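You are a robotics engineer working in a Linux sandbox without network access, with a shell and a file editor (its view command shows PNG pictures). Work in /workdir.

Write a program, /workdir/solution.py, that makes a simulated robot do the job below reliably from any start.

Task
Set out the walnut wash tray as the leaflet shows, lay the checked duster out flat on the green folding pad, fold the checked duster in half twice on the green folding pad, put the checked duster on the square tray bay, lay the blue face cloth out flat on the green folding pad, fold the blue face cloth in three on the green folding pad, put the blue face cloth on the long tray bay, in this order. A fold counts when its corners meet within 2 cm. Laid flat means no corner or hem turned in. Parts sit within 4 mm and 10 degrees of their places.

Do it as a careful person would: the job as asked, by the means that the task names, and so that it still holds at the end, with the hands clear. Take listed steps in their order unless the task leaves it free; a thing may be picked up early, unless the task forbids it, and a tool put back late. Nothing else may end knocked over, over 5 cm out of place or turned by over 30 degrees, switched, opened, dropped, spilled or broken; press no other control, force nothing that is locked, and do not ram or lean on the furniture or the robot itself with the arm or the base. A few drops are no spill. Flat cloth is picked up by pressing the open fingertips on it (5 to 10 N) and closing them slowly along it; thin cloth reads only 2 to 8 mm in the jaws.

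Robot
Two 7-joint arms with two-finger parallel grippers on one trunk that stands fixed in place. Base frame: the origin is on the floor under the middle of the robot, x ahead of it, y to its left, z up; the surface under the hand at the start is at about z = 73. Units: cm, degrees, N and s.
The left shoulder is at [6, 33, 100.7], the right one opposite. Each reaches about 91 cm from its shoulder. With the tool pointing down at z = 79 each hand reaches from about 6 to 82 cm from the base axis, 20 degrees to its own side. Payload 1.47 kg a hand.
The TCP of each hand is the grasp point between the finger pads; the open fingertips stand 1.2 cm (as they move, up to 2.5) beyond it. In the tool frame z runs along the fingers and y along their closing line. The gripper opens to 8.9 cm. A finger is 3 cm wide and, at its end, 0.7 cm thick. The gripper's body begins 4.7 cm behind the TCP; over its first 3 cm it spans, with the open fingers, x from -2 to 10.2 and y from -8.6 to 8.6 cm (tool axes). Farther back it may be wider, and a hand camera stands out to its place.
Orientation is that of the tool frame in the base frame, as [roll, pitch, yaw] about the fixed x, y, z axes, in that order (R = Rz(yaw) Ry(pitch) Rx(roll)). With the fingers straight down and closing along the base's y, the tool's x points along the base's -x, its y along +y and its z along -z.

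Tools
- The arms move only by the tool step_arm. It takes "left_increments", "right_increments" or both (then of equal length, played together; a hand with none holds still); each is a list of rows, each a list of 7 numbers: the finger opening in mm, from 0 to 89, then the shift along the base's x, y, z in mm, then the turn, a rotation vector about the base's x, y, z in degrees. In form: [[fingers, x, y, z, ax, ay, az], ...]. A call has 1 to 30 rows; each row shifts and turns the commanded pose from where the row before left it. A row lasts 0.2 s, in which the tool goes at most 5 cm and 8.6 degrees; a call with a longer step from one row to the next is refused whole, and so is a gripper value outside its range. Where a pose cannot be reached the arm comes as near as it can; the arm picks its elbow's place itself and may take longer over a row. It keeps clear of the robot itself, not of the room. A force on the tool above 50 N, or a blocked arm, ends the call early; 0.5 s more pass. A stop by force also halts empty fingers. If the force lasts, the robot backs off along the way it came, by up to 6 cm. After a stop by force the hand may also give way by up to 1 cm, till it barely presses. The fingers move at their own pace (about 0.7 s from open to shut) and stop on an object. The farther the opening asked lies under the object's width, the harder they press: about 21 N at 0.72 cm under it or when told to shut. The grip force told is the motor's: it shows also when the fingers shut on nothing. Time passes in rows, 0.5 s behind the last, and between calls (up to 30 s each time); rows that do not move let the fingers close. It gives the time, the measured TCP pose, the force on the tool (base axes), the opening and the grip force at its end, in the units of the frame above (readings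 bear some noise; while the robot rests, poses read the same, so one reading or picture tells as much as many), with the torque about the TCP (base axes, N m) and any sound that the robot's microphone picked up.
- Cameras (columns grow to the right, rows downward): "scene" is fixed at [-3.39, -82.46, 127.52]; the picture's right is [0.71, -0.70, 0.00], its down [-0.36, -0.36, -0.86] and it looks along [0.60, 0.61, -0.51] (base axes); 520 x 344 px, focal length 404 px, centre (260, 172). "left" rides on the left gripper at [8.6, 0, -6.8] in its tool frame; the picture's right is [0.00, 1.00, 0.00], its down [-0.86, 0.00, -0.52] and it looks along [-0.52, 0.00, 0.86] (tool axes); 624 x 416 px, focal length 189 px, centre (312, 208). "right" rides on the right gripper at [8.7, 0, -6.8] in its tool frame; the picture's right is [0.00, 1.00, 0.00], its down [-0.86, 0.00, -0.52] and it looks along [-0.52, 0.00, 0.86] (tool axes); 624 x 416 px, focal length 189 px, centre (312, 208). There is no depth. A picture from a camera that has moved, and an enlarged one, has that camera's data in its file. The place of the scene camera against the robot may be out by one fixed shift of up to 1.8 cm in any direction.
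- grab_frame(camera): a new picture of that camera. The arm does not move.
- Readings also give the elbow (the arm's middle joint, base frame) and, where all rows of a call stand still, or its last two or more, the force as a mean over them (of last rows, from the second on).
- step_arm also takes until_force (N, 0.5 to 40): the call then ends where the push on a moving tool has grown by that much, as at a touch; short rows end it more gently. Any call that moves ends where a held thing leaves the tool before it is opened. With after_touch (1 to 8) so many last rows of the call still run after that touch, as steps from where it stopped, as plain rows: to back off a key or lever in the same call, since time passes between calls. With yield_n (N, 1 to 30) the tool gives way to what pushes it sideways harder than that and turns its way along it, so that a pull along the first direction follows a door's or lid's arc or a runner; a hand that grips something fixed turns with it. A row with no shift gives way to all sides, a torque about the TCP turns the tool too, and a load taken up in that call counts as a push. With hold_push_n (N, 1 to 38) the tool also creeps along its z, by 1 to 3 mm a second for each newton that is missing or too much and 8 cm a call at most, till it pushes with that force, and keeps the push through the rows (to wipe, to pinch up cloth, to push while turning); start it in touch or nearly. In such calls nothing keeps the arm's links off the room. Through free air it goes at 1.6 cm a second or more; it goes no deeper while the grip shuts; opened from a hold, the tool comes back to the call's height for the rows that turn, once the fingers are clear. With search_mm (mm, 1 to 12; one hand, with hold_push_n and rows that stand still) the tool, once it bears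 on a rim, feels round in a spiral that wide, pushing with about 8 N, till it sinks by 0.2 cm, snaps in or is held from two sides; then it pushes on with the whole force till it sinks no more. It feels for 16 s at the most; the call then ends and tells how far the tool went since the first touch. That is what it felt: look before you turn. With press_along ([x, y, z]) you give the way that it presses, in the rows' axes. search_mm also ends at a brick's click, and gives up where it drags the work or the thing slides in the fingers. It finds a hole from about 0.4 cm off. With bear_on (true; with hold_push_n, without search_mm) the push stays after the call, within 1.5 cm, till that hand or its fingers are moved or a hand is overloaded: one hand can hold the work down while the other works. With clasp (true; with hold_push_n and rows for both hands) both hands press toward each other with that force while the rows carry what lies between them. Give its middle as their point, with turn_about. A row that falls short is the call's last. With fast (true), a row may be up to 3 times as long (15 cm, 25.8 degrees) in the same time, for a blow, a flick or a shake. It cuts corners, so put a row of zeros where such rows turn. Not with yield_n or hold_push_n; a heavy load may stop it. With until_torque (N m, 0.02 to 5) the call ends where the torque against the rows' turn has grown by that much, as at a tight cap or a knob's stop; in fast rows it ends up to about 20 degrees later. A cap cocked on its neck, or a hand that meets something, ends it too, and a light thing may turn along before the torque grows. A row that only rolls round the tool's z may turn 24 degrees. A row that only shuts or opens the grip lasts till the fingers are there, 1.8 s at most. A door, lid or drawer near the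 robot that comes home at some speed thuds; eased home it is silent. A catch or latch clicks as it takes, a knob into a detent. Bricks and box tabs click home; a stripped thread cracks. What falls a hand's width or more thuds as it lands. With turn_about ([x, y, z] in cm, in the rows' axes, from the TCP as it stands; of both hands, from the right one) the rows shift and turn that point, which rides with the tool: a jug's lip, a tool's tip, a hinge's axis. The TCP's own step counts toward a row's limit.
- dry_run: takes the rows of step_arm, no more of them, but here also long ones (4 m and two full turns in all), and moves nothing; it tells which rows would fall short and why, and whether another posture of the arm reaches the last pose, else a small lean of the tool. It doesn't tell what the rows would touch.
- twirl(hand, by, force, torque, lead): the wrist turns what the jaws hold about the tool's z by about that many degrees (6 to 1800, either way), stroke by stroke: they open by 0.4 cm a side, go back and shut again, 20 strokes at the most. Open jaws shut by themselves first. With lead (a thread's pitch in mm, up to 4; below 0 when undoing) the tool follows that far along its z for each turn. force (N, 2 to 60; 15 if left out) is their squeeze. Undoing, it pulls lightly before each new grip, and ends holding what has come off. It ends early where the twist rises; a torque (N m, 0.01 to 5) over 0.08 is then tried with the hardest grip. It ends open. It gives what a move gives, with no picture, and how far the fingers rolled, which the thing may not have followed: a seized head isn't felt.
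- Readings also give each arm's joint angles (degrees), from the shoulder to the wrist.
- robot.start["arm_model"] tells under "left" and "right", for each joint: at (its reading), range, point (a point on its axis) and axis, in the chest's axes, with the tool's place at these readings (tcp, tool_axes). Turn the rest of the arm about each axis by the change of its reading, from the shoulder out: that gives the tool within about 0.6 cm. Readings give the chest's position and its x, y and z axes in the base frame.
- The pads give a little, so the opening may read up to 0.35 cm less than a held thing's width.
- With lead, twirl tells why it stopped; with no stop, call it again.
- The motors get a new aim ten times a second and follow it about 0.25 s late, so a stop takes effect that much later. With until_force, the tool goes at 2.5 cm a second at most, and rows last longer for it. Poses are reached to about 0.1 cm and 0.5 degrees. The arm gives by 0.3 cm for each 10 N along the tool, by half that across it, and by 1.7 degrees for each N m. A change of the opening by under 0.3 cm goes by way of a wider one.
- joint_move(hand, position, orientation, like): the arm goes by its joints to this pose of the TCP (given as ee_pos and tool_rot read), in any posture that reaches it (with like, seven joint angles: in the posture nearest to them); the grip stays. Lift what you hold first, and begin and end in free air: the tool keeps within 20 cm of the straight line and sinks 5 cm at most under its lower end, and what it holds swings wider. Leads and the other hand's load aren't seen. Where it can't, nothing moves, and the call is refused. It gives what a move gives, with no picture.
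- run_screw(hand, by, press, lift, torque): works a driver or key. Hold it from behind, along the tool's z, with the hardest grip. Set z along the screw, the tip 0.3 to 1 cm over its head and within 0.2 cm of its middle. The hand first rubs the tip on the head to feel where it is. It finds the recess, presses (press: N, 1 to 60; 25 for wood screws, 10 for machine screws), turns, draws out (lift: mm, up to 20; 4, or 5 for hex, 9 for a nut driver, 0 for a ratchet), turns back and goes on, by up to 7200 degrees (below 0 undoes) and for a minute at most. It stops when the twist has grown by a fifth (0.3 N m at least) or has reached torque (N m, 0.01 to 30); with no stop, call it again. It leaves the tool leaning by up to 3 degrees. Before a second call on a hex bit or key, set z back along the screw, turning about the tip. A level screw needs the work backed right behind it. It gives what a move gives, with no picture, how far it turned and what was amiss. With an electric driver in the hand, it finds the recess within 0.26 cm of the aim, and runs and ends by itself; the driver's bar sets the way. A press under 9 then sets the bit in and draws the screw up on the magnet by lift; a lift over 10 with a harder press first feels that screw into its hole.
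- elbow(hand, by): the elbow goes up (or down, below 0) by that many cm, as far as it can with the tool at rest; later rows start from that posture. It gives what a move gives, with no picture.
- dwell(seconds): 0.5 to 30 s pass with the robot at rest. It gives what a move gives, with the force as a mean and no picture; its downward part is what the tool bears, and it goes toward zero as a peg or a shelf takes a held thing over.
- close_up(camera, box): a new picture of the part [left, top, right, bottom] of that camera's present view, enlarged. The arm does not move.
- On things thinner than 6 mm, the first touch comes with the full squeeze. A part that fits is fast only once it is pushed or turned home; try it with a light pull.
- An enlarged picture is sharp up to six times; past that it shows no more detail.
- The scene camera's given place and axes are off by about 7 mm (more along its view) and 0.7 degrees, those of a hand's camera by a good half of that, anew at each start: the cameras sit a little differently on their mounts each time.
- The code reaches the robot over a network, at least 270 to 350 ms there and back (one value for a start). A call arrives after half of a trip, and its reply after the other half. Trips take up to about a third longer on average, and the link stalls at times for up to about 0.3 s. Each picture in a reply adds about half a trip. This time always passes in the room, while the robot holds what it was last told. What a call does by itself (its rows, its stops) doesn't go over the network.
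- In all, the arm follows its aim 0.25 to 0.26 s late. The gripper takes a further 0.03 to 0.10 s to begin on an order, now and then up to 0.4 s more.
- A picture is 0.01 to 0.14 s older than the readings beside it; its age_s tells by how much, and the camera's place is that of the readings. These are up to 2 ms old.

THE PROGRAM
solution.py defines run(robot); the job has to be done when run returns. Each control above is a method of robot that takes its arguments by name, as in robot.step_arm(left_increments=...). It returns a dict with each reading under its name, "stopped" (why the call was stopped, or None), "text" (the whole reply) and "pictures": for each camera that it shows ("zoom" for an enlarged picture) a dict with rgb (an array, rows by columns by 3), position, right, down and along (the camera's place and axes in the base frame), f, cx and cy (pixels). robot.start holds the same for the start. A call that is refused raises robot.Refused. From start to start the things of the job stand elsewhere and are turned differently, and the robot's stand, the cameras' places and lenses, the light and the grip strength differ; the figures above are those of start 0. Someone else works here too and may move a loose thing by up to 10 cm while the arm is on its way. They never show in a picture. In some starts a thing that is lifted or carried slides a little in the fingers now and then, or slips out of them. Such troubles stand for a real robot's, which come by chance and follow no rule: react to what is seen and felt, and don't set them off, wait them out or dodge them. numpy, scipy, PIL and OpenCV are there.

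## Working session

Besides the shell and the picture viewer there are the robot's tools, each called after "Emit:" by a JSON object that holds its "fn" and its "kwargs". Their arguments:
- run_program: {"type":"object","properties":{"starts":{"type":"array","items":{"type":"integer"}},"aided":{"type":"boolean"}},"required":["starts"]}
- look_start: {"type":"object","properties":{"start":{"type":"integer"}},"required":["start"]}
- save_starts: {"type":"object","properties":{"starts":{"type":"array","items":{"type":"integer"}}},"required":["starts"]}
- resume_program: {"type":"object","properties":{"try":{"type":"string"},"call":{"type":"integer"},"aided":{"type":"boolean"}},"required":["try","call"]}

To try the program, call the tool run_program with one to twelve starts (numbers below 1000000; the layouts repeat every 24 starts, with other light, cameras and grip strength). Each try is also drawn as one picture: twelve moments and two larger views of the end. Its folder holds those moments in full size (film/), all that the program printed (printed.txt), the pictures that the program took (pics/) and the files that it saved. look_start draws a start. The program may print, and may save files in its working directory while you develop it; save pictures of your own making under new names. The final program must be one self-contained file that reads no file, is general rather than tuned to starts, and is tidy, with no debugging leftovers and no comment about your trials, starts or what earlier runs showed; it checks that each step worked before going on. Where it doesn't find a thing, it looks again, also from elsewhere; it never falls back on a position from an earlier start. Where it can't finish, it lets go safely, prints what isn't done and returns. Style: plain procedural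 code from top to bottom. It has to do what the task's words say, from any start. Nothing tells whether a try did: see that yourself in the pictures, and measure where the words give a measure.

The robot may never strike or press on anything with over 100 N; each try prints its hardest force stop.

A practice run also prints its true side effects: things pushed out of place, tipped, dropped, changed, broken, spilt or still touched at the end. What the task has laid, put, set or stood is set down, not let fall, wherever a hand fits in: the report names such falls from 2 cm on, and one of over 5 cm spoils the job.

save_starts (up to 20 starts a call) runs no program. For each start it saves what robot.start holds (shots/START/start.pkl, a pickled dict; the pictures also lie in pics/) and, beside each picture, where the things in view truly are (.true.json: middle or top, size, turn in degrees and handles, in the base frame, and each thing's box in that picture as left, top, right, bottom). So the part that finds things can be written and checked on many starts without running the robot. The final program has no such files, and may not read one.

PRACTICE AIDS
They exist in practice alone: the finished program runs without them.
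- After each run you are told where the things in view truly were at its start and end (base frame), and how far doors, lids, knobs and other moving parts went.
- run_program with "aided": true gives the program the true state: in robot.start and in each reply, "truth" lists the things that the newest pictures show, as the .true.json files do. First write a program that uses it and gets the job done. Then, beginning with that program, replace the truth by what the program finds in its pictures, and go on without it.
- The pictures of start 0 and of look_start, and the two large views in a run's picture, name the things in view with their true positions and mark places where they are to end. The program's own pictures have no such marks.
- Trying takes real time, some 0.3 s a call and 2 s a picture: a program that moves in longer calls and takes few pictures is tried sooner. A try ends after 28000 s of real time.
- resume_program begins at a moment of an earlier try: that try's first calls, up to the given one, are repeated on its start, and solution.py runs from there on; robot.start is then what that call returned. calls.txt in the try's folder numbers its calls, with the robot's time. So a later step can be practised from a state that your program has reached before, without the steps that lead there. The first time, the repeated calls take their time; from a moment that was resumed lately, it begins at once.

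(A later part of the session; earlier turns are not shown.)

```bash
cd /workdir; sed -n 330,720p src/c_cloth.py
```

```text
        spot, opening, yaw = spot_clear_of_walls(line), 45, 180
    pinch(lambda height: {hand: tips(hand, spot, height, yaw)}, opening)
    move({hand: goal(at(spot, 104 if hand == 'left' else 114))}, {hand: goal(hanging_place(), OUTWARD[hand], inward(hand, 35))})
    shake_out(hand)
    return hand


def lowest_pixel(pic, cloth, top):
    """The lowest point in the picture of the cloth that hangs from the top."""
    ray = rays(pic, all_pixels(pic))
    mask = cloth_mask(pic, cloth, abs(pic['position'][0] + ray[..., 0] * (top[1] - pic['position'][1]) / ray[..., 1] - top[0]) < 16)
    if mask is None:
        raise Trouble('the hanging cloth is not seen')
    slope = ray[mask, 2] / np.abs(ray[mask, 1])
    return all_pixels(pic)[mask][slope < slope.min() + 1.5 / pic['f']].mean(0)


def take_lowest_point(hand, cloth, deeper):
    """The hand takes the lowest point of the cloth that hangs from the other. Returns the hanging length."""
    side, top = SIDE[hand], place(OTHER[hand])
    attitude = OUTWARD[hand], inward(hand, 70)
    move({hand: goal([top[0], top[1] + 22 * side, 98], *attitude, 89)})
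    pic = picture(hand)
    ray = rays(pic, lowest_pixel(pic, cloth, top))
    height = max(pic['position'][2] + ray[2] * (top[1] - pic['position'][1]) / ray[1] + 5.5, 91)
    pics = []
    for shift in (-7, 7):
        move({hand: goal([top[0] + shift, top[1] + 15 * side, height])})
        pics.append(picture(hand))
    tip = triangulate(pics, [lowest_pixel(pic, cloth, top) for pic in pics])
    log('tip', tip, 'len', norm(tip - top))  # DEV
    if norm((tip - top)[:2]) > 16 or not 9 < top[2] - tip[2] < 42:
        raise Trouble('the lowest point of the cloth is not clear')
    fingers = axes(hand)[:, 2]
    spot = tip + (0.7 + 0.6 * deeper) * UP + (deeper - 0.5) * fingers
    move({hand: goal(spot - 8 * fingers, grip=80)}, {hand: goal(spot), 'step': 3}, {hand: goal(grip=0), 'rows': 5})
    tell('took')  # DEV
    return norm(tip - top)


def hand_over(hand):
    """The hand that holds the low end goes up, while the other comes down and, unless that end has slipped, lets go.
    Returns the hand that is then free."""
    giver, start, top = OTHER[hand], place(hand), hanging_place()
    span, legs = 0.85 * norm(start - place(giver)), []
    for part, angle in ((0.5, 55), (1, 110)):
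        point = start + (top - start) * part
        apart = span * np.array([0, SIDE[giver] * math.sin(math.radians(angle)), math.cos(math.radians(angle))])
        legs.append({hand: goal(point, lean=inward(hand, 70 - 35 * part)), 'step': 4,
                     giver: goal(point + apart, lean=inward(giver, 35))})
    move(*legs)
    free = giver if holds_cloth(hand) else hand
    move({free: goal(grip=70), 'rows': 3}, {free: goal(top + [0, 26 * SIDE[free], -5]), OTHER[free]: goal(top)})
    shake_out(OTHER[free])
    return free


def take_opposite_corners(cloth, holder):
    """The hands take the lowest point in turn, until the cloth hangs at the length of its diagonal."""
    hand, taken, missed = OTHER[holder], 0, 0
    while missed < 3:
        if not holds_cloth(OTHER[hand]):
            raise Trouble('the cloth is not in the jaws')
        length = take_lowest_point(hand, cloth, 1.5 * missed)
        if not holds_cloth(hand):
            missed += 1
            move({hand: goal(grip=89), 'rows': 3}, {hand: goal(place(hand) + [0, 9 * SIDE[hand], 2])})
            continue
        taken, missed = taken + 1, 0
        if (taken > 1 and length > 1.05 * CLOTH_SIZE[cloth]) or taken == 4:
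            return
        hand = hand_over(hand)
    raise Trouble('no corner was caught')


def take_apex(cloth, span):
    """Lays the cloth as a triangle from its diagonal, and the right hand goes over to the apex. Returns the taut span."""
    pad, size = state['pad'][:2], CLOTH_SIZE[cloth]
    end = np.array([max(pad[0] - 12, 33), pad[1]])
    move(*draw_down(lambda xy, height: abreast(xy, height, span, splay=20), end, -AHEAD, 0.6 * size, 4),
         {**abreast(end, 0.5, span, splay=20), 'step': 2})
    move({'right': goal(grip=40), 'rows': 3}, {'right': goal(place('right') + [0, -3, 8])})
    for inset, opening in ((2.0, 45), (2.8, 55), (3.5, 60)):
        move({'right': viewpoint(at(pad + [1, -6], PAD_Z), 32, OUTWARD['right'], 15)})
        line = outline(close_up('right', at(pad + [1, 0], PAD_Z), 20), cloth)
        found = [] if line is None else corners(line)
        log('apex', [(*(k['point'] - pad).round().astype(int).tolist(), round(k['angle']), round(float(k['flaw']), 1), round(norm(k['point'] - place('left')[:2]))) for k in found])  # DEV
        found = [k for k in found if norm(k['point'] - place('left')[:2]) > 0.6 * size]
        if not found or not holds_cloth('left'):
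            raise Trouble('no corner shows')
        apex = max(found, key=lambda k: k['point'][0] - 2 * k['flaw'])
        spot = line[apex['index']] + inset * (apex['on'] + apex['back'])
        yaw = yaw_to_close_along('right', spot, apex['back'], 90)
        pinch(lambda height: {'right': tips('right', spot, height, yaw)}, opening)
        move(shifted(at(unit(place('left')[:2] - spot), 3), ['right']))
        if jaws('right') > 0.12:
            break
        let_go(['right'], 0 * AHEAD)
    else:
        raise Trouble('the corner was not caught')
    span = norm(place('left') - place('right'))
    move(shifted(10 * UP), abreast(hanging_place()[:2], size + 6, span))
    return draw_taut()


def lay_from_hem(cloth, span, ahead):
    """Lays out the cloth that hangs from two neighbouring corners."""
    hang = CLOTH_SIZE[cloth] - BITE
    end = np.maximum(work_place() + ahead * (hang - CLOTH_SIZE[cloth] / 2 + 3), [29, -np.inf])
    move(abreast(hanging_place()[:2], hang + 7, span))
    shake(HANDS)
    if not holds_cloth(*HANDS):
        raise Trouble('a corner slipped')
    move(*draw_down(lambda xy, height: abreast(xy, height, span), end, ahead, hang), {**abreast(end, 0.5, span), 'step': 1})
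    let_go(HANDS, ahead)
    return ahead


def lay_from_heap(cloth, line):
    """Finds two neighbouring corners of the heap and lays the cloth out from them. Returns the direction of laying."""
    state['flip'] = {hand: 0 for hand in HANDS}
    take_opposite_corners(cloth, pick_up_heap(line))
    low = min(HANDS, key=lambda h: place(h)[2])
    span, middle = norm(place('left') - place('right')), at(state['pad'][:2] + [4, 0], 105)
    apart = span * np.array([0, 0.33 * SIDE[low], -0.3])
    move({low: goal(middle + apart, lean=inward(low, 50)), OTHER[low]: goal(middle - apart, lean=inward(OTHER[low], 30))})
    span = take_apex(cloth, span - 2)
    if span > 1.05 * CLOTH_SIZE[cloth]:
        span = take_apex(cloth, span)
    return lay_from_hem(cloth, span, AHEAD)


def best_hem(cloth, line):
    """The ends and the outward normal of the straight edge that looks most like a whole hem, or None.
    Hems at the sides, which are awkward for two hands, count for less."""
    size, best = CLOTH_SIZE[cloth], None
    for first, last in itertools.permutations(corners(line), 2):
        ends = np.array([first['point'], last['point']])
        length, way = norm(ends[1] - ends[0]), unit(ends[1] - ends[0])
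        between = np.roll(line, -first['index'], 0)[:(last['index'] - first['index']) % len(line)]
        bow = np.abs(cross(between - ends[0], way)).max()
        flaw = min(first['flaw'], 4) + min(last['flaw'], 4) + bow + 0.6 * abs(length - size) + 1.5 * abs(way @ AHEAD)
        if 0.65 * size < length < 1.08 * size and bow < 2.5 and min(first['flaw'], last['flaw']) < 3 and (best is None or flaw < best[0]):
            best = flaw, ends, -left_of(way)
    log('hem', best and (round(float(best[0]), 1), (best[1] - state['pad'][:2]).round().tolist()))  # DEV
    return best and best[1:]


def lay_again(cloth, line, ends, normal, face):
    """Takes the cloth up by the ends of a hem and lays it out again, with face -1 the other way up. Returns the direction of laying."""
    way = unit(ends[1] - ends[0])
    spots = [next((end + sign * way * inset for inset in np.arange(1.8, 6, 0.3)
                   if depth_in(line, end + sign * way * inset - 3.6 * normal) > 1.2), end + sign * way * 6) - BITE * normal
             for end, sign in zip(ends, (1, -1))]
    middle, span, angle = stand_abreast(spots, 90 - 20 * np.sign(np.mean(ends, 0)[1]), 180)
    pinch(lambda height: abreast(middle, height, span, angle), 45, dict.fromkeys(HANDS, normal))
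    move(abreast(middle - 2 * normal, 4, span, angle))
    if not holds_cloth(*HANDS):
        raise Trouble('the hem was not caught')
    move(*[abreast(hanging_place()[:2], CLOTH_SIZE[cloth] + 2, span, turned) for turned in np.linspace(angle, 90, 4)])
    log('span', span)  # DEV
    return lay_from_hem(cloth, draw_taut(), face * AHEAD * np.sign(direction(angle - 90) @ normal))


def draw_smooth(cloth, line, way):
    """Presses the fingertips on the ends of the hem that faces that way and draws the cloth along, which smooths what trails."""
    spots, normal = hem_facing(quadrangle(line), way)
    spots = [next((spot - back * normal for back in np.arange(0, 4, 0.1) if depth_in(line, spot - back * normal) > 1.9), spot)
             for spot in drawn_in(spots, 2.4)]
    middle, span, angle = stand_abreast(spots)
    end = state['pad'][:2] + way * np.clip((middle - state['pad'][:2]) @ way + 3, CLOTH_SIZE[cloth] / 2 - 0.6, PAD_HALF - 2.9)
    lean = -AHEAD * np.clip(2.5 * (36 - end[0]), 0, 22)
    approach(lambda height: abreast(middle, height, span, angle, lean), 0)
    move({**shifted(0), 'rows': 3}, {**abreast(end, 0.7, span + 0.6, 90, lean), 'step': 0.6}, hold_push_n=5)
    move(shifted(8 * UP))


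def fits(line, length, width, slack):
    """Whether the outline is a rectangle of that size, with whole corners."""
    quad = quadrangle(line)
    sides = side_lengths(quad)
    misfit = min(abs(np.roll(sides, k) - [length, width, length, width]).max() for k in (0, 1))
    return misfit < slack and corner_gaps(line, quad).max() < slack


def lay_flat(cloth, line):
    """Works on the cloth until its outline is whole, on the pad. Returns the outline."""
    ahead, before, face, worth_drawing = AHEAD, 0, 1, []
    while time_used() < 1.5:
        covered, on_the_pad = area(line) / np.prod(FLAT_SIDES[cloth]), abs(line - state['pad'][:2]).max() < PAD_HALF + 0.5
        if fits(line, *FLAT_SIDES[cloth], 0.7 + 0.4 * time_used()) and covered > 0.97 - 0.01 * time_used() and on_the_pad:
            return line
        try:
            if worth_drawing and covered > worth_drawing.pop(0) and not against_tray(line):
                ahead = -ahead
                log('SMOOTH', 'd')  # DEV
                draw_smooth(cloth, line, ahead)
            else:
                hem = covered > max(0.53, min(before + 0.03, 0.8)) and not against_tray(line) and best_hem(cloth, line)
                before, face, worth_drawing = covered if hem else 0, -face if hem else face, []
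                log(('RELAY' if face > 0 else 'VRELAY') if hem else 'HEAP')  # DEV
                ahead = lay_again(cloth, line, *hem, face) if hem else lay_from_heap(cloth, line)
                worth_drawing = [0.86, 0.95, 0.965]
        except Trouble as trouble:
            log('TROUBLE', trouble)  # DEV
            put_down_anyhow()
        line = find_cloth(cloth)
    raise Trouble('the %s would not lie flat' % cloth)


# ---------------------------------------------------------------- folding, and into the tray

def fold_line(line, ahead, share):
    """The ends of the line across the cloth that lies at this share of its length in that direction."""
    quad = quadrangle(line)
    rear, front = hem_facing(quad, -ahead)[0], hem_facing(quad, ahead)[0][::-1]
    return rear + (front - rear) * share


def drawn_in(ends, by):
    way = unit(ends[1] - ends[0])
    return ends + [by * way, -by * way]


def lift_by_line(spots, hang, prefer):
    """Both hands pinch the cloth at the spots and lift it. Returns their middle, span and angle."""
    middle, span, angle = stand_abreast(spots, prefer, 180)
    pinch(lambda height: abreast(middle, height, span, angle), 48, push=8.5)
    move({**abreast(middle, hang, span, angle), 'step': 2})
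    if not holds_cloth(*HANDS):
        raise Trouble('the fold was not caught')
    return middle, span, angle


def lay_crease(pose, end, ahead, level=1.05, tilt=40):
    """Tips the held crease forward onto the cloth's level and slides the fingers off it. pose(place, height, lean) gives the goals."""
    down = pose(end, level, -tilt * ahead)
    move({**down, 'step': 1})
    move({**with_grip(shifted(0, down), 22), 'rows': 4, 'ease': True}, {**shifted(at(3 * ahead, 3), down), 'step': 1.5},
         pose(end + 3 * ahead, 12))


def crosswise():
    """The hands' angle for a hem that runs away from the robot: the hand on the pad's side is the near one."""
    return 0 if state['pad'][1] < 0 else 180


def folding_way():
    """The face cloth is folded towards the robot's middle."""
    return LEFT if state['pad'][1] < 0 else -LEFT


def book(point, height, span, closed, last):
    """Goals for the hands as they close like a book, by that angle; point is the place of the first hand once they have.
    The last hand goes a little further ahead, as its half has to go round the outside of the second crease."""
    gap, turn = 3.5, math.radians(closed)
    bend = gap * math.pi / 2
    apart = (span - bend) * math.cos(turn) + bend * np.sinc(turn / math.pi)
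    lean = max(2.9 * (15 + closed / 45 - apart), 0)
    return {h: tips(h, point + (SIDE[last] * gap + SIDE[h] * apart) / 2 * LEFT + (h == last) * closed / 90 * LEAD, height,
                    OUTWARD[h] - SIDE[h] * closed, inward(h, lean)) for h in HANDS}


def fold_in_four(cloth, line):
    """The cloth is lifted by its middle line and laid down in half. The hands keep hold of that crease,
    close like a book to bring its two halves face to face, and lay these down one upon the other."""
    hang, pad = CLOTH_SIZE[cloth] / 2 - 2.2, state['pad']
    end = np.array([max(pad[0] + 2, 44), pad[1]])
    span = lift_by_line(drawn_in(fold_line(line, AHEAD, 0.5), 6.3), hang + 2, 90)[1]
    move(*draw_down(lambda point, height: abreast(point, height, span), end, AHEAD, hang, 2),
         {**abreast(end, 1, span), 'step': 1}, {'rows': 3}, {**abreast(end - 7 * AHEAD, hang, span), 'step': 2})
    last = 'left' if pad[1] > 0 else 'right'
    first, ahead = OTHER[last], -SIDE[last] * LEFT
    end = np.array([max(pad[0] - 4, 42), pad[1]]) + 3 * ahead
    opened, shut = end - 5 * AHEAD - 3 * ahead, end - (hang + 4) * ahead
    move({**book(opened, hang + 5, span, 0, last), 'step': 2},
         *[{**book(opened + (shut - opened) * closed / 90, hang + 5, span, closed, last), 'rows': 3} for closed in range(15, 91, 15)], {'rows': 4})
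    if not holds_cloth(*HANDS):
        raise Trouble('the crease slipped')
    move(*draw_down(lambda point, height: book(point, height, span, 90, last), end, ahead, hang, 2)[1:])
    move({first: book(end, 1.05, span, 90, last)[first], last: book(end, 2.2, span, 90, last)[last], 'step': 1})
    move({first: goal(grip=22), 'rows': 4, 'ease': True}, {**shifted(at(3 * ahead, 3), [first]), 'step': 1.5},
         shifted(at(4 * ahead, 14), [first]), {first: park(first)})
    move({last: tips(last, end + LEAD - 1.5 * ahead, 2.6, 180), 'step': 1})
    lay_crease(lambda point, height, lean=(0, 0): {last: tips(last, point, height, 180, lean)}, end + LEAD, ahead, 1.8)


def cloth_end(hand, cloth, start, ahead):
    """The last point of the cloth on the pad, going from the start in that direction."""
    pic = picture(hand)
    mask, points = cloth_mask(pic, cloth), np.array([at(start + way * ahead, CLOTH_Z) for way in np.arange(4, 18, 0.1)])
    covered = [] if mask is None else points[sample(pic, mask.astype(float), points) > 0.5]
    if not len(covered):
        raise Trouble('the far hem is not seen')
    return covered[-1, :2]


def fold_in_three(cloth, line):
    """The cloth is lifted a third of the way along, and that crease is laid on the far hem: three layers in one move."""
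    ahead = folding_way()
    middle, span, first_angle = lift_by_line(drawn_in(fold_line(line, ahead, 0.315), 1.8), CLOTH_SIZE[cloth] / 3 - 1.7, crosswise())
    way = direction(first_angle)
    ahead = left_of(way) * np.sign(left_of(way) @ ahead)
    far = {h: cloth_end(h, cloth, middle + SIDE[h] * (span / 2 - 2) * way, ahead) for h in HANDS}
    log('far hem', [round(float((far[h] - middle) @ ahead), 1) for h in HANDS])  # DEV
    end, angle = (far['left'] + far['right']) / 2 - 1.9 * ahead, nearest_turn(heading(far['left'] - far['right']), first_angle, 360)

    def pose(point, height, lean=(0, 0)):
        return abreast(point, height, span, angle, lean)

    move(*[{**pose(end - back * ahead, height, -lean * ahead), 'step': 1.5} for back, height, lean in ((4.9, 6.5, 0), (1.5, 4.8, 5), (0.2, 2.8, 20))])
    lay_crease(pose, end, ahead)
    move({h: goal(place(h) + [0, 12 * SIDE[h], 3]) for h in HANDS})


def bay_middle(bay):
    return placed(state['tray'], [(bay[0] + bay[1]) / 2, (bay[2] + bay[3]) / 2])


def draw_into_square_bay(cloth, line):
    """The right hand lifts the duster's second crease and leads it round a bend and over the tray's rim, the hems trailing."""
    ends, normal = hem_facing(quadrangle(line), -AHEAD)
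    first, ahead = ends.mean(0) - 2.5 * normal, direction(state['tray'][2] - 90)
    last = bay_middle(SQUARE_BAY) + 4.8 * ahead
    turns = np.linspace(heading(normal) % 360, state['tray'][2] + 270, 7)
    bend = np.array([9.3 * direction(turn) - 8.5 * left_of(direction(turn)) for turn in turns])
    bend += first - bend[0]
    bend += normal * max((bend[-1] - last) @ left_of(ahead), 0)

    def pose(point, height, lean=(0, 0), turn=turns[-1]):
        return {'right': tips('right', point, height, turn - 90, lean)}

    pinch(lambda height: pose(first, height, turn=turns[0]), 40, {'right': normal}, 0.5)
    move(*[{**pose(point, 4.5, turn=turn), 'step': 1.2} for point, turn in zip([first, *bend], [turns[0], *turns])])
    if not holds_cloth('right'):
        raise Trouble('the %s was not caught' % cloth)
    view(10)  # DEV
    move({**pose(last - 14 * ahead, 5.5), 'step': 1.5}, {**pose(last - 2 * ahead, 5.5), 'step': 1.5})
    lay_crease(pose, last, ahead, 1.5, 30)


def facing(middle, height, span, angle, lean, aside, slant):
    """Goals for the hands facing each other, the right hand at that angle from the left one, each set aside and leaning outward.
    The left one slants, to keep its wrist from under the right arm."""
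    way, yaw = direction(angle), nearest_turn(angle + 90, 135, 180)
    return {h: tips(h, middle - SIDE[h] * span / 2 * way + aside[h] * left_of(way), height, yaw, SIDE[h] * lean[h] * way,
                    -slant * (h == 'left')) for h in HANDS}


def sling_into_long_bay(cloth, line):
    """The hands take the strip by its two ends and carry it sagging between them.
    If the bay is far for the left hand, that takes its end further left and stops as near as it can. Returns by how much it stays short."""
    edges = {h: hem_facing(quadrangle(line), -SIDE[h] * AHEAD) for h in HANDS}
    spots = [ends.mean(0) - 4.2 * normal for ends, normal in edges.values()]
    middle, span, angle = np.mean(spots, 0), norm(spots[1] - spots[0]), heading(spots[1] - spots[0])
    sag, slack = 0.19 * span + 1.5, 0.88 * span
    for short in np.arange(0, 20, 0.3):
        shift, aside = min(short, 1.3), {'left': np.clip(short - 1.3, 0, 2.2), 'right': 0}
        swing = short - shift - aside['left']
        end, turn = bay_middle(LONG_BAY) + [-shift, shift + swing / 2], state['tray'][2] - math.degrees(swing / span)
        lean = {'left': 7 + 4 * shift + 2 * swing, 'right': 15}
        point, yaw, tilt, _ = facing(end, 1.2, span, turn, lean, aside, 32)['left']
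        if stretch('left', point, np.r_[yaw, tilt]) < LONGEST + 1.5:
            break
    log('short of the bay', short, tilt, aside['left'], swing)  # DEV
    pinch(lambda height: facing(middle, height, span, angle, dict.fromkeys(HANDS, 0), aside, 0), 57,
          {h: normal for h, (_, normal) in edges.items()}, 0.25, 9)

    def pose(part, height, apart):
        return facing(middle + part * (end - middle), height, apart, angle + part * (turn - angle),
                      {h: lean[h] + 2.5 * max(16 - apart, 0) for h in HANDS}, aside, 32 * part)

    move({**pose(0, sag, slack), 'step': 1.2}, {**pose(0, 10 + sag, slack), 'step': 2.5})
    view(11); tell('lifted')  # DEV
    if not holds_cloth(*HANDS):
        raise Trouble('the %s was not caught' % cloth)
    move(*[{**pose(part, 10 + sag, slack), 'step': 2.5} for part in (0.3, 0.6, 0.8, 1)])
    move({**pose(1, sag + 1, slack), 'step': 2}, {**pose(1, 0.6 * sag + 1, 0.35 * slack + 0.65 * span), 'step': 1}, {**pose(1, 1.2, span), 'step': 1})
    move({**with_grip(pose(1, 1.5, span + 2.4), 30), 'rows': 5, 'ease': True}, {**pose(1, 4.5, span + 4), 'step': 2})
    move({'right': goal(place('right') + [0, -10, 16])})
    move({'left': goal(place('left') + [2, 12, 8])}, {'left': goal(at(work_place() - 6 * LEFT, 98), lean=(0, 0))}, {'left': park('left')})
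    return swing
```

```bash
cd /workdir; sed -n 1,290p src/b_tray.py
```

```text
# ---------------------------------------------------------------- the tray and its parts

# rim: height of the outline that is seen from above; hold: height of the fingertips when it is set in;
# place: in the tray's frame, as the leaflet shows it; floor: the level it stands on there.
Part = namedtuple('Part', 'length width height rim hold place floor red blue')
DISH, SOAP = 'white soap dish', 'lilac guest soap'
PARTS = {
    DISH: Part(9.0, 5.6, 2.4, 2.2, 1.4, (11.97, 10.36), 73.6, (-0.04, 0.1), (-0.125, 0.02)),
    SOAP: Part(7.0, 4.0, 2.4, 1.9, 1.35, (11.97, 10.36), 74.8, (0.06, 0.24), (0.07, 0.3)),
    'teal tooth mug': Part(5.5, 5.5, 8.5, 8.5, 4.6, (12.04, 0.48), 73.6, (-4, -0.3), (-0.06, 0.2)),
    'pink lotion bottle': Part(3.0, 3.0, 7.2, 5.3, 2.6, (5.77, 0.05), 73.6, (0.14, 1.0), (-0.11, 0.1)),
    'orange shower gel bottle': Part(3.0, 3.0, 7.2, 5.3, 2.6, (5.77, 6.23), 73.6, (0.3, 0.9), (-4, -0.7)),
    'green shampoo bottle': Part(3.0, 3.0, 7.2, 5.3, 2.6, (5.77, 12.39), 73.6, (-1.2, -0.25), (-1.4, -0.33)),
}
TRAY_TOP = 74.8
TRAY_HALF = 15.8
RECESS_DEPTH = 1.2
SQUARE_BAY, LONG_BAY = (-14.9, 2.5, -2.4, 14.98), (-14.9, 14.9, -14.96, -3.18)
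RECESSES = (SQUARE_BAY, LONG_BAY, (9.12, 14.92, 5.78, 14.98), (9.12, 14.92, -2.38, 3.38),
            (4.22, 7.42, 10.84, 14.04), (4.22, 7.42, 4.68, 7.88), (4.22, 7.42, -1.5, 1.7))
LOOK_Z = 96.0
PECKS = [(0, 0), (0, 0)] + [((0.08 + k / 70) * math.cos(2.4 * k), (0.08 + k / 70) * math.sin(2.4 * k)) for k in range(12)]


def placed(pose, points):
    """Points given in the frame of a pose (x, y, turn), in the base frame."""
    ahead = direction(pose[2])
    return pose[:2] + np.asarray(points, float) @ np.array([ahead, left_of(ahead)])


def rectangle(near, far, right, left, spacing):
    """Points along the sides of a rectangle, and their outward normals."""
    ends, points, normals = np.array([[near, right], [far, right], [far, left], [near, left]]), [], []
    for first, last in zip(ends, np.roll(ends, -1, 0)):
        count = math.ceil(norm(last - first) / spacing)
        points += [first + (last - first) * (i + 0.5) / count for i in range(count)]
        normals += [-left_of(unit(last - first))] * count
    return np.array(points), np.array(normals)


def use(hand):
    """Sends the other hand out of the way."""
    other = OTHER[hand]
    if norm(place(other) - park(other)[0]) > 5:
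        move({other: goal(at(place(other), max(place(other)[2], 92)))}, {other: park(other)})


def look_down(hand, point, z=LOOK_Z, yaw=180):
    use(hand)
    move({hand: goal(at(place(hand), max(place(hand)[2], 87)))}, {hand: viewpoint(at(point, z), 0, yaw, 15)})
    return close_up(hand, at(point, TABLE_Z), 0.58 * (z - TABLE_Z))


def walnut(red, blue):
    return (red > 0.2) & (red < 0.7) & (blue < -0.24) & (blue > -0.8)


def fit_tray(pic, tray):
    """The tray's pose from the steps down into its recesses, starting from a pose that is nearly right."""
    points, normals = (np.concatenate(both) for both in zip(*(rectangle(*box, 0.5) for box in RECESSES)))
    red, blue, green = hues(pic, 0.5)
    for reach in (0.7, 0.35, 0.3):
        steps = np.arange(-reach, reach, 0.02)
        lines = placed(tray, points[:, None] + normals[:, None] * steps[:, None])
        lines = np.dstack([lines, np.full(lines.shape[:2], TRAY_TOP)])
        rise = gaussian_filter1d(sample(pic, green, lines), 2, axis=1, order=1)
        seen = walnut(sample(pic, red, lines), sample(pic, blue, lines)).mean(1) > 0.8
        seen &= np.nan_to_num(rise.max(1)) > 0.7
        if seen.sum() < 60:
            return None
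        edges = lines[seen, rise[seen].argmax(1), :2]
        result = least_squares(lambda pose: ((edges - placed(pose, points[seen]))
                                             * (placed(pose, normals[seen]) - pose[:2])).sum(1) / 0.03, tray, loss='cauchy')
        tray = result.x
    log('tray', tray, int(seen.sum()), float(np.median(abs(result.fun))))  # DEV
    return tray if np.median(abs(result.fun)) < 2 else None


def find_tray():
    for shift in ((0, -36), (0, -48), (-8, -28), (10, -36)):
        pic = look_down('right', state['pad'][:2] + shift, 110)
        for patch in patches(walnut(*hues(pic, 1.5)[:2]), 3000):
            middle, size, turn = cv2.minAreaRect(on_plane(pic, border(patch), TRAY_TOP).astype(np.float32))
            tray = fit_tray(pic, np.array([*middle, nearest_turn(turn, 0, 90)]))
            if tray is not None and max(abs(np.array(size) - 2 * TRAY_HALF)) < 3:
                tray = fit_tray(look_down('right', placed(tray, (9, 7))), tray)
            if tray is not None:
                state['tray'] = tray
                return
    raise Trouble('the tray was not found')


def white(red, blue, green):
    return (red > -0.04) & (red < 0.1) & (blue > -0.125) & (blue < 0.08) & (green > 110)


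def find_leaflet():
    """Notes the two ends of the line on which the leaflet stands."""
    pad = state['pad'][:2]
    for shift in ((18, -4), (10, -4), (18, -16)):
        look_down('right', pad + shift, 112)
        pic = picture('right')
        beyond = on_plane(pic, all_pixels(pic), TABLE_Z)[..., 0] > pad[0] + 22
        for patch in patches(white(*hues(pic)) & beyond, 1500)[:1]:
            line = on_plane(pic, border(patch), TABLE_Z)
            strips = np.round(line[:, 1])
            foot = np.array([[line[strips == y, 0].min(), y] for y in np.unique(strips)])
            foot = foot[abs(foot[:, 0] - np.percentile(foot[:, 0], 30)) < 2]
            slope = least_squares(lambda k: foot[:, 0] - k[0] * foot[:, 1] - k[1], [0, np.median(foot[:, 0])], loss='cauchy', f_scale=0.2)
            ends = foot[abs(slope.fun) < 0.5, 1][[0, -1]] + [-0.5, 0.5]
            log('leaflet', np.c_[np.polyval(slope.x, ends), ends] - pad)  # DEV
            if ends[1] - ends[0] > 30:
                state['leaflet'] = np.c_[np.polyval(slope.x, ends), ends]
                return
    raise Trouble('the leaflet was not found')


def level_under(name, point):
    """The level on which the part would stand there."""
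    if max(abs(point - state['tray'][:2])) < TRAY_HALF:
        return PARTS[name].floor
    return PAD_Z if max(abs(point - state['pad'][:2])) < PAD_HALF else TABLE_Z


def on_leaflet(point):
    right, left = state['leaflet']
    return cross(point - right, unit(left - right)) > 0 and right[1] + 4 < point[1] < left[1]


def part_mask(colours, name):
    part, (red, blue, green) = PARTS[name], colours
    mask = (red > part.red[0]) & (red < part.red[1]) & (blue > part.blue[0]) & (blue < part.blue[1])
    return cv2.medianBlur((mask & (green > (125 if name == DISH else 20))).astype(np.uint8), 3)


def spot(pic, colours, name, tolerance):
    """The pose (x, y, turn) of the standing part in the picture, and its outline's size; or None."""
    part, mask, nadir, best = PARTS[name], part_mask(colours, name), pic['position'][:2], None
    size, bottle = np.array([part.length, part.width]), 'bottle' in name
    for patch in patches(cv2.morphologyEx(mask, cv2.MORPH_CLOSE, np.ones((5, 5), np.uint8)), 40)[:12]:
        pixels = border(patch)
        if (pixels < 2).any() or (pixels > np.array(mask.shape[::-1]) - 2).any():
            continue
        level = level_under(name, on_plane(pic, pixels.mean(0), PAD_Z + part.rim))
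        line = on_plane(pic, pixels, level + part.rim)
        _, sides, turn = cv2.minAreaRect(line.astype(np.float32))
        turn = heading(line.mean(0) - nadir) if part.length == part.width else turn + 90 * (sides[1] > sides[0])
        frame, depth = np.array([direction(turn), left_of(direction(turn))]), pic['position'][2] - level
        low, high = ((line - nadir) @ frame.T).min(0), ((line - nadir) @ frame.T).max(0)
        if bottle:    # the cap hides the far side of the shoulder
            high[0] += 1.2 * np.clip((low[0] + high[0]) / 2 / (depth - part.rim) - 0.08, 0, 1)
        middle = np.where(low > 0, high - size / 2, np.where(high < 0, low + size / 2, (low + high) / 2))
        flank = np.maximum(abs(middle) - size / 2, 0) * part.rim / depth
        misfit = (np.maximum(size - (high - low), high - low - size - flank) / size).max()
        pose = np.r_[nadir + middle @ frame, turn]
        cap = np.array([at(pose[:2] + 0.4 * direction(angle), level + part.height) for angle in range(0, 360, 45)])
        if bottle:
            whole = white(*(sample(pic, image, cap) for image in colours)).mean() > 0.45
        else:
            whole = patch.sum() > 0.6 * cv2.contourArea(cv2.convexHull(pixels.astype(np.float32)))
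        if misfit < tolerance and whole and not on_leaflet(pose[:2]) and (best is None or misfit < best[0]):
            best = misfit, pose, high - low
    return best and best[1:]


def spot_lying(pic, name):
    """The middle of a bottle's body that lies on its side, and the direction of its cap; or None."""
    colours = hues(pic)
    mask = part_mask(colours, name) > 0
    points = on_plane(pic, all_pixels(pic), PAD_Z + 1.5)
    for patch in patches(mask, 25)[:12]:
        body = points[mask & (np.linalg.norm(points - points[patch].mean(0), axis=2) < 6)]
        middle, sides, turn = cv2.minAreaRect(body.astype(np.float32))
        way = direction(turn + 90 * (sides[1] > sides[0]))
        if not (4.6 < max(sides) < 6.8 and 2.2 < min(sides) < 3.8) or on_leaflet(np.array(middle)):
            continue
        ends = [[at(middle + sign * way * (max(sides) / 2 + beyond), PAD_Z + 2) for beyond in np.arange(0.3, 1.2, 0.1)]
                for sign in (1, -1)]
        first, second = white(*(sample(pic, image, ends) for image in colours)).mean(1)
        log('lying?', np.array(middle), np.array(sides), way, float(first), float(second), 'true', truth(name))  # DEV
        if abs(first - second) > 0.3:
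            return np.array(middle), way * np.sign(first - second)
    return None


def survey(hand, point, z=LOOK_Z):
    """Looks down from over the point and notes where things stand. Returns the picture and the parts in it."""
    pic, seen = look_down(hand, point, z), []
    colours = hues(pic)
    for name in state['loose']:
        found = spot(pic, colours, name, 0.3)
        if found:
            state['parts'][name] = found[0]
            seen.append(name)
    return pic, seen


def nearer_hand(point):
    return 'right' if on_pad(point) or point[1] < 0 else 'left'


def measure(name):
    """Measures the standing part from straight above where it was last seen. Returns a picture and its pose, or None."""
    for _ in range(3):
        point = state['parts'][name][:2]
        hand = nearer_hand(point)
        pic, seen = survey(hand, point)
        if name in seen and norm(state['parts'][name][:2] - point) > 1.2:
            continue
        near = close_up(hand, at(point, PAD_Z + PARTS[name].rim), PARTS[name].length / 2 + 3)
        found = spot(near, hues(near, 1.2), name, 0.14)
        if found:
            state['parts'][name] = found[0]
            log('part', name.split()[0], found[0], found[1], 'true', truth(name))  # DEV
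            return pic, found[0]
        break
    return None


def find_part(name):
    """If the part is not where it was, it is looked for all over the table. A bottle that has fallen over is stood up."""
    pad = state['pad'][:2]
    found = name in state['parts'] and measure(name)
    for shift in ((0, -10), (21, -23), (21, 13), (4, -36), (16, -46), (10, 32), (-8, 8)):
        if found:
            break
        pic, seen = survey(nearer_hand(pad + shift), pad + shift, 108)
        found = name in seen and measure(name)
        lying = not found and 'bottle' in name and spot_lying(pic, name)
        lying = lying and spot_lying(look_down(nearer_hand(lying[0]), lying[0]), name)
        if lying:
            stand_up(name, *lying)
            found = measure(name)
    if not found:
        raise Trouble('the %s was not found' % name)
    return found


def obstacles(*left_out):
    """Points on the leaflet, the tray's edge, the heaps of cloth and the parts."""
    points = [at(foot + [0.48 * rise, 0], TABLE_Z + rise) for rise in range(0, 28, 2) for foot in np.linspace(*state['leaflet'], 24)]
    if 'tray' not in left_out:
        points += [at(p, TRAY_TOP) for p in placed(state['tray'], rectangle(*[-TRAY_HALF, TRAY_HALF] * 2, 1)[0])]
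    for name, pose in state['parts'].items():
        part = PARTS[name]
        ring = [part.width / 2 * direction(angle) for angle in range(0, 360, 20)] if part.length == part.width \
            else rectangle(-part.length / 2, part.length / 2, -part.width / 2, part.width / 2, 0.7)[0]
        if name not in left_out:
            points += [at(p, level_under(name, pose[:2]) + z) for p in placed(pose, ring) for z in np.arange(part.height, 0, -1.5)]
    return np.vstack([points, *state['heaps']])


def finger_reach(opening):
    """How far the fingertips stand beyond the TCP at this opening (cm)."""
    return TIP - 1.3 * (opening / 8.9) ** 3.5


def clearance(point, attitude, opening, points):
    """The least distance of the points from fingers, knuckles, body and camera."""
    local = (points - point) @ tool_axes(attitude)
    local[:, 1] = abs(local[:, 1])
    half, tip = opening / 2, finger_reach(opening)
    boxes = np.array([[-1.5, 0, tip - 1.1, 1.5, half + 0.75, tip], [-1.5, 0, tip - 5, 1.5, half + 1.7, tip - 1.1],
                      [-1.5, 0, -9, 1.5, half + 3.4, tip - 5], [-0.8, 0, -9, 0.8, 5.3 + 0.8 * half, tip - 6.2],
                      [-3.3, 0, -20, 3.3, 5.3, -4.7], [6.8, 0, -11, 11, 2.5, -6.6], [-6, 0, -12.5, 0, 2, -8.3]])
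    outside = np.maximum(boxes[:, None, :3] - local, local - boxes[:, None, 3:])
    return (np.linalg.norm(outside.clip(0), axis=2) + outside.max(2).clip(max=0)).min()


def plan_fetch(name, pose):
    """The room, hand, TCP, attitude, width and opening of the grip with most room and least lean."""
    part, level, options = PARTS[name], level_under(name, pose[:2]), []
    points = obstacles(name, *(['tray', DISH] if level > PAD_Z else []))
    points = points[np.linalg.norm(points[:, :2] - pose[:2], axis=1) < 22]
    if part.length == part.width:
        grips, rolls = [(yaw, part.width) for yaw in range(-30, 390, 15)], [0]
    else:
        sides = (part.width, part.length)
        grips = [(pose[2] % 180 + 90 * k, sides[k % 2]) for k in range(-3, 5) if sides[k % 2] < 8]
        rolls = range(-12, 13, 4)
    for hand, (yaw, width), pitch, roll in itertools.product(HANDS, grips, range(-40, 41, 5), rolls):
        attitude = np.r_[yaw, pitch * direction(yaw) + roll * left_of(direction(yaw))]
        frame, opening = tool_axes(attitude), min(width + 1.8, 8.7)
        low = max(part.hold - 1.2, 0.35) if level <= PAD_Z else part.hold
        point = at(pose, level + low + 1.5 * abs(frame[2, 0]) + (opening / 2 + 0.3) * abs(frame[2, 1]) - finger_reach(width) * frame[2, 2])
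        point[:2] -= 1.2 * frame[:2, 2]
        if in_range(hand, point, yaw) and in_reach(hand, point + 3 * UP, attitude) and in_reach(hand, point, attitude):
            cost = 0.015 * abs(pitch) + 0.06 * abs(roll) + 0.001 * abs(yaw - 180) + 0.3 * (width > 6) + 0.15 * (hand != nearer_hand(pose[:2]))
```

```bash
cd /workdir; sed -n 290,560p src/b_tray.py
```

```text
            cost = 0.015 * abs(pitch) + 0.06 * abs(roll) + 0.001 * abs(yaw - 180) + 0.3 * (width > 6) + 0.15 * (hand != nearer_hand(pose[:2]))
            options.append((cost, hand, point, attitude, width, opening))
    best = None
    for cost, hand, point, attitude, width, opening in sorted(options, key=lambda option: option[0]):
        if best and cost > best[0]:
            break
        room = min(clearance(point - back * tool_axes(attitude)[:, 2], attitude, opening, points) for back in (0, 3, 6))
        if not best or cost + 2 * max(1.2 - room, 0) < best[0]:
            best = cost + 2 * max(1.2 - room, 0), room, hand, point, attitude, width, opening
    if not best:
        raise Trouble('the %s is out of reach' % name)
    log('fetch', name.split()[0], *best[2:], 'room', float(best[1]))  # DEV
    return best[1:]


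def take(hand, name, point, attitude, width, opening):
    """Goes down along the fingers, feeling for anything in the way, and shuts them on the part."""
    fingers = tool_axes(attitude)[:, 2]
    above = point + fingers * (87 - point[2]) / fingers[2]
    use(hand)
    move({hand: goal(at(place(hand), max(place(hand)[2], 87)))}, {hand: goal(above, attitude[0], attitude[1:], 10 * opening)})
    if move({hand: goal(point), 'step': 0.5}, until_force=6):
        raise Trouble('something is in the way of the fingers')
    move({hand: goal(point, grip=10 * width - 3), 'rows': 3, 'ease': True}, {hand: goal(grip=0), 'rows': 2})
    log('took', jaws(hand), place(hand) - point)  # DEV
    if abs(jaws(hand) - width + 0.1) > 0.5:
        raise Trouble('the %s is not in the jaws' % name)
    pose, closing = state['parts'][name], unit(at(axes(hand)[:, 1], 0))
    offset = place(hand) - at(pose, level_under(name, pose[:2]))
    state['held'] = hand, name, offset - ((place(hand) - point) @ closing) * closing, attitude


def carry(end, level, turn):
    """Carries the held part, feeling for anything in its way, to over the end, and turns it.
    Returns the TCP's offset from the part's foot."""
    hand, name, offset, attitude = state['held']
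    part, start, points = PARTS[name], (place(hand) - offset)[:2], obstacles(name, 'tray')
    turned = np.r_[attitude[0] + turn, placed(np.r_[0, 0, turn], attitude[1:])]
    after = at(placed(np.r_[0, 0, turn], offset[:2]), offset[2])
    radius = part.width / 2 if part.length == part.width else math.hypot(part.length, part.width) / 2

    def is_free(via, z):
        for share in np.linspace(0.1, 1, 8):
            for foot, lag, pose in ((start + (via - start) * share, offset, attitude),
                                    (via + (end - via) * share, offset + (after - offset) * share, attitude + (turned - attitude) * share)):
                if (clearance(at(foot, z) + lag, pose, jaws(hand), points) < 0.7
                        or (np.linalg.norm(points[points[:, 2] > z - 1.2, :2] - foot, axis=1) < radius + 1).any()):
                    return False
        return True

    vias = [start + 8 * direction(heading(end - start) + angle) for angle in (0, 30, -30, 60, -60, 90, -90)]
    via, z = next(((via, z) for z in (max(76.4, level + 1.6), 77.8, 80, 82.2) for via in vias if is_free(via, z)), (start, 84))
    log('carry', z, via - start)  # DEV
    width = jaws(hand)
    move({hand: goal(at(start, z) + offset), 'step': 1.5})
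    for share in (0, 0.34, 0.67, 1):
        lag, pose = offset + (after - offset) * share, attitude + (turned - attitude) * share
        touched = move({hand: goal(at(via + (end - via) * share, z) + lag, pose[0], pose[1:]), 'step': 1}, until_force=4)
        state['held'] = hand, name, lag, pose
        if touched or jaws(hand) < width - 0.4:
            raise Trouble('the %s has slid down in the jaws, or met something' % name)
    return after


def release():
    """Opens the jaws a little and draws them off the part."""
    hand = state.pop('held')[0]
    fingers = axes(hand)[:, 2]
    move({hand: goal(grip=min(10 * jaws(hand) + 13, 89)), 'rows': 3},
         {hand: goal(place(hand) - 3 * fingers), 'step': 1.5}, {hand: goal(at(place(hand) - 5 * fingers, 88))})


def free_place(name, ahead=2):
    points, liked = obstacles(name)[:, :2], state['pad'][:2] + [ahead, -3]
    spots = [liked + [x, y] for x in range(-9, 10, 3) for y in range(-6, 10, 3)]
    return min(spots, key=lambda p: norm(p - liked) - 10 * min(np.linalg.norm(points - p, axis=1).min(), 10))


def set_down():
    """Lowers the held part until it stands, and lets go."""
    hand, name, offset, _ = state['held']
    foot = (place(hand) - offset)[:2]
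    move({hand: goal(at(foot, PAD_Z - 1.3) + offset), 'step': 0.3}, until_force=3)
    log('stood', place(hand) - at(foot, PAD_Z) - offset, jaws(hand))  # DEV
    state['parts'][name] = np.r_[foot, state['parts'][name][2]]
    release()


def stand_up(name, middle, way):
    """Takes a lying bottle with the fingers slanting towards its foot, and turns it upright over the pad."""
    state['parts'][name] = np.r_[middle, 0]
    level, points, grips = level_under(name, middle), obstacles(name, 'tray'), []
    for hand in HANDS:
        attitude = np.r_[nearest_turn(heading(way) + 180, bearing(hand, middle) + 180, 360), -25 * way]
        point = at(middle + 0.5 * way, level + 1.0) - TIP * tool_axes(attitude)[:, 2]
        if in_range(hand, point, attitude[0]):
            grips.append((in_reach(hand, point, attitude), hand == nearer_hand(middle), hand, point, attitude))
    hand, point, attitude = max(grips)[2:]
    if clearance(point, attitude, 4.8, points) < 0:
        raise Trouble('the %s lies where the fingers have no room' % name)
    take(hand, name, point, attitude, 3.0, 4.8)
    end = free_place(name, 8)
    attitude = np.r_[180, 65 * AHEAD]
    offset = at(0.5 * AHEAD, 3.2) - TIP * tool_axes(attitude)[:, 2]
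    move({hand: goal(at(point, 85 if level > PAD_Z else 80)), 'step': 2}, {hand: goal(at(end, place(hand)[2] + 6)), 'step': 2},
         {hand: goal(at(end, PAD_Z + 5) + offset, 180, (0, 0))}, {hand: goal(lean=attitude[1:])})
    state['held'] = hand, name, offset, attitude
    set_down()


def label_heading(name, middle):
    """The direction in which the label of a bottle on the pad faces, from views all round it."""
    part, angles = PARTS[name], np.arange(0, 360, 2)
    outward = np.array([direction(angle) for angle in angles])
    skin = np.array([[at(middle + 1.5 * way, PAD_Z + z) for z in np.arange(1.7, 3.5, 0.2)] for way in outward])
    facing, paper = [], []
    for yaw in (300, 180, 60):
        move({'right': goal(at(middle - 9 * direction(yaw), 84), yaw, (0, 0), 89)})
        pic = close_up('right', at(middle, PAD_Z + 3), 4)
        red, blue, _ = hues(pic)
        facing.append(outward @ unit(pic['position'][:2] - middle))
        paper.append((np.hypot(sample(pic, red, skin) - 0.05, sample(pic, blue, skin) + 0.08) < 0.17).mean(1))
    paper = np.array(paper)[np.argmax(facing, 0), np.arange(len(angles))]
    log('paper', ''.join(str(int(9 * p)) for p in paper[::2]))  # DEV
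    window = np.abs(nearest_turn(angles[:, None] - angles, 0, 360)) < 70
    near = window[np.argmax(window @ paper)] & (paper > 0.5)
    if near.sum() < 20:
        raise Trouble('the label of the %s is not seen' % name)
    return heading(outward[near].sum(0))


def peck(point, rim):
    """Lifts the held part off what it rests on, and lowers it at the point. Returns the height at which it stops."""
    move({'right': goal(at(aim('right'), max(place('right')[2], rim + 0.3)))}, {'right': goal(at(point, rim + 0.45))})
    move({'right': goal(at(point, rim - 0.5)), 'step': 0.12}, {'right': goal(at(point, rim - 1.5)), 'step': 0.2}, until_force=3)
    return place('right')[2]


def lower_into(name, seat):
    """The held part first feels the recess's rim, since it may have slid in the jaws.
    Then it is lowered into the recess; while it lands on the rim, it is tried a little aside."""
    move({'right': goal(seat + 0.8 * UP - at(AHEAD, 0)), 'step': 0.25}, until_force=3)
    rim = max(place('right')[2], seat[2] + RECESS_DEPTH - 0.1)
    log('rim', place('right') - seat)  # DEV
    for shift in PECKS:
        rim = max(rim, peck(seat[:2] + shift, rim))
        log('peck', place('right') - seat)  # DEV
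        if place('right')[2] < rim - 0.5:
            break
    else:
        move({'right': goal(), 'rows': 3}, hold_push_n=8, search_mm=5)
        log('search', place('right') - seat)  # DEV
    if place('right')[2] > rim - 0.5:
        raise Trouble('the %s did not go in' % name)
    if place('right')[2] > rim - RECESS_DEPTH + 0.25:
        move({'right': goal(at(aim('right'), rim - RECESS_DEPTH)), 'step': 0.15}, until_force=8)
        log('home', place('right') - seat)  # DEV


def set_in(name, pose):
    """Takes the part from the pad with upright fingers, and sets it into its place in the tray."""
    part, tray = PARTS[name], state['tray']
    end = placed(tray, part.place)
    if name == SOAP:
        end = state['parts'][DISH][:2]
    if part.length > part.width:
        grips = [(nearest_turn(pose[2], yaw, 180), tray[2] + put) for yaw in (90, 270) for put in (90, 270)]
    else:
        turn = tray[2] + 180 - label_heading(name, pose[:2]) if 'bottle' in name else 0
        grips = [(nearest_turn(put - turn, 215, 360), put) for put in range(30, 340, 10)]
        log('label', float(tray[2] + 180 - turn))  # DEV
    points, lift = obstacles(name, 'tray', DISH), part.hold + finger_reach(part.width)

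    def cost(grip):
        room = min(clearance(at(pose, PAD_Z + lift), [grip[0], 0, 0], part.width + 1.8, points),
                   clearance(at(end, part.floor + lift), [grip[1], 0, 0], part.width + 1.3, points))
        return abs(grip[1] - grip[0]) + abs(grip[1] - 180) - 400 * min(room, 1.2)

    yaw, put = min((grip for grip in grips if in_range('right', pose, grip[0]) and in_range('right', end, grip[1])), key=cost)
    take('right', name, at(pose, PAD_Z + lift), np.array([yaw, 0, 0]), part.width, part.width + 1.8)
    seat = at(end, part.floor) + carry(end - AHEAD, part.floor + RECESS_DEPTH, put - yaw)
    lower_into(name, seat)
    state['parts'][name] = np.r_[end, tray[2] + 90]
    release()


def sits(name, pic, pose):
    """Whether the part is down in its place."""
    part, tray = PARTS[name], fit_tray(pic, state['tray'])
    if tray is None or norm(placed(tray, part.place) - placed(state['tray'], part.place)) > 0.15:
        find_tray()
        tray = state['tray']
    state['tray'] = tray
    turn = abs(nearest_turn(pose[2] - tray[2] - 90, 0, 180)) * (part.length > part.width)
    log('sits?', pose[:2] - placed(tray, part.place), float(turn))  # DEV
    return norm(pose[:2] - placed(tray, part.place)) < 0.3 and turn < 6


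def free_the_hands():
    """After a mishap: sets what is still held down on the pad, and lifts the hands clear."""
    try:
        if 'held' in state and jaws(state['held'][0]) > 1:
            hand, name, offset, _ = state['held']
            if not on_pad(place(hand) - offset):
                z = place(hand)[2] + 4
                move({hand: goal(at(place(hand), z)), 'step': 1.5}, {hand: goal(at(free_place(name) + offset[:2], z)), 'step': 2})
            set_down()
    except Trouble:
        pass
    if 'held' in state:
        hand, name, offset, _ = state.pop('held')
        state['parts'][name] = np.r_[(place(hand) - offset)[:2], 0]
    for hand in HANDS:
        if place(hand)[2] < 86:
            move({hand: goal(grip=min(10 * jaws(hand) + 13, 89)), 'rows': 3}, {hand: goal(at(place(hand), 88)), 'step': 2})


def on_pad(point):
    return max(abs(point[:2] - state['pad'][:2])) < PAD_HALF - 4


def fetch(name, pose):
    """Brings the part to the pad; or first its neighbour, if that leaves the fingers no room."""
    room, hand, *grip = plan_fetch(name, pose)
    gaps = {other: norm(state['parts'][other][:2] - pose[:2]) for other in state['loose']
            if other != name and other in state['parts'] and not on_pad(state['parts'][other])}
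    if room < 0.3 and gaps and min(gaps.values()) < 10:
        name = min(gaps, key=gaps.get)
        room, hand, *grip = plan_fetch(name, find_part(name)[1])
    take(hand, name, *grip)
    carry(free_place(name), PAD_Z, 0)
    set_down()


def set_out_part(name):
    """The part is fetched to the pad, where it can be measured and taken exactly, and from there goes into the tray."""
    for _ in range(10):
        try:
            pic, pose = find_part(name)
            if level_under(name, pose[:2]) > PAD_Z and sits(name, pic, pose):
                state['loose'].remove(name)
                return
            if on_pad(pose):
                set_in(name, pose)
            else:
                fetch(name, pose)
        except Trouble as trouble:
            log('TROUBLE', trouble)  # DEV
            free_the_hands()
    raise Trouble('the %s is not in its place' % name)


def set_out_tray():
    state.update(parts={}, heaps=[], loose=list(PARTS))
    find_tray()
    find_leaflet()
    pad = state['pad'][:2]
    survey('right', pad + [21, -23], 108)
    survey('left', pad + [21, 13], 108)
    pic = picture('left')
    for cloth in CLOTH_SIZE:
        mask = cloth_mask(pic, cloth)
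        if mask is not None:
            state['heaps'].append([at(p, 75) for p in on_plane(pic, all_pixels(pic)[::4, ::4][mask[::4, ::4]], 75)])
    log('survey', [(k.split()[0], (v[:2] - truth(k)[:2]).round(1).tolist()) for k, v in state['parts'].items()])  # DEV
    for name in PARTS:
        set_out_part(name)
```

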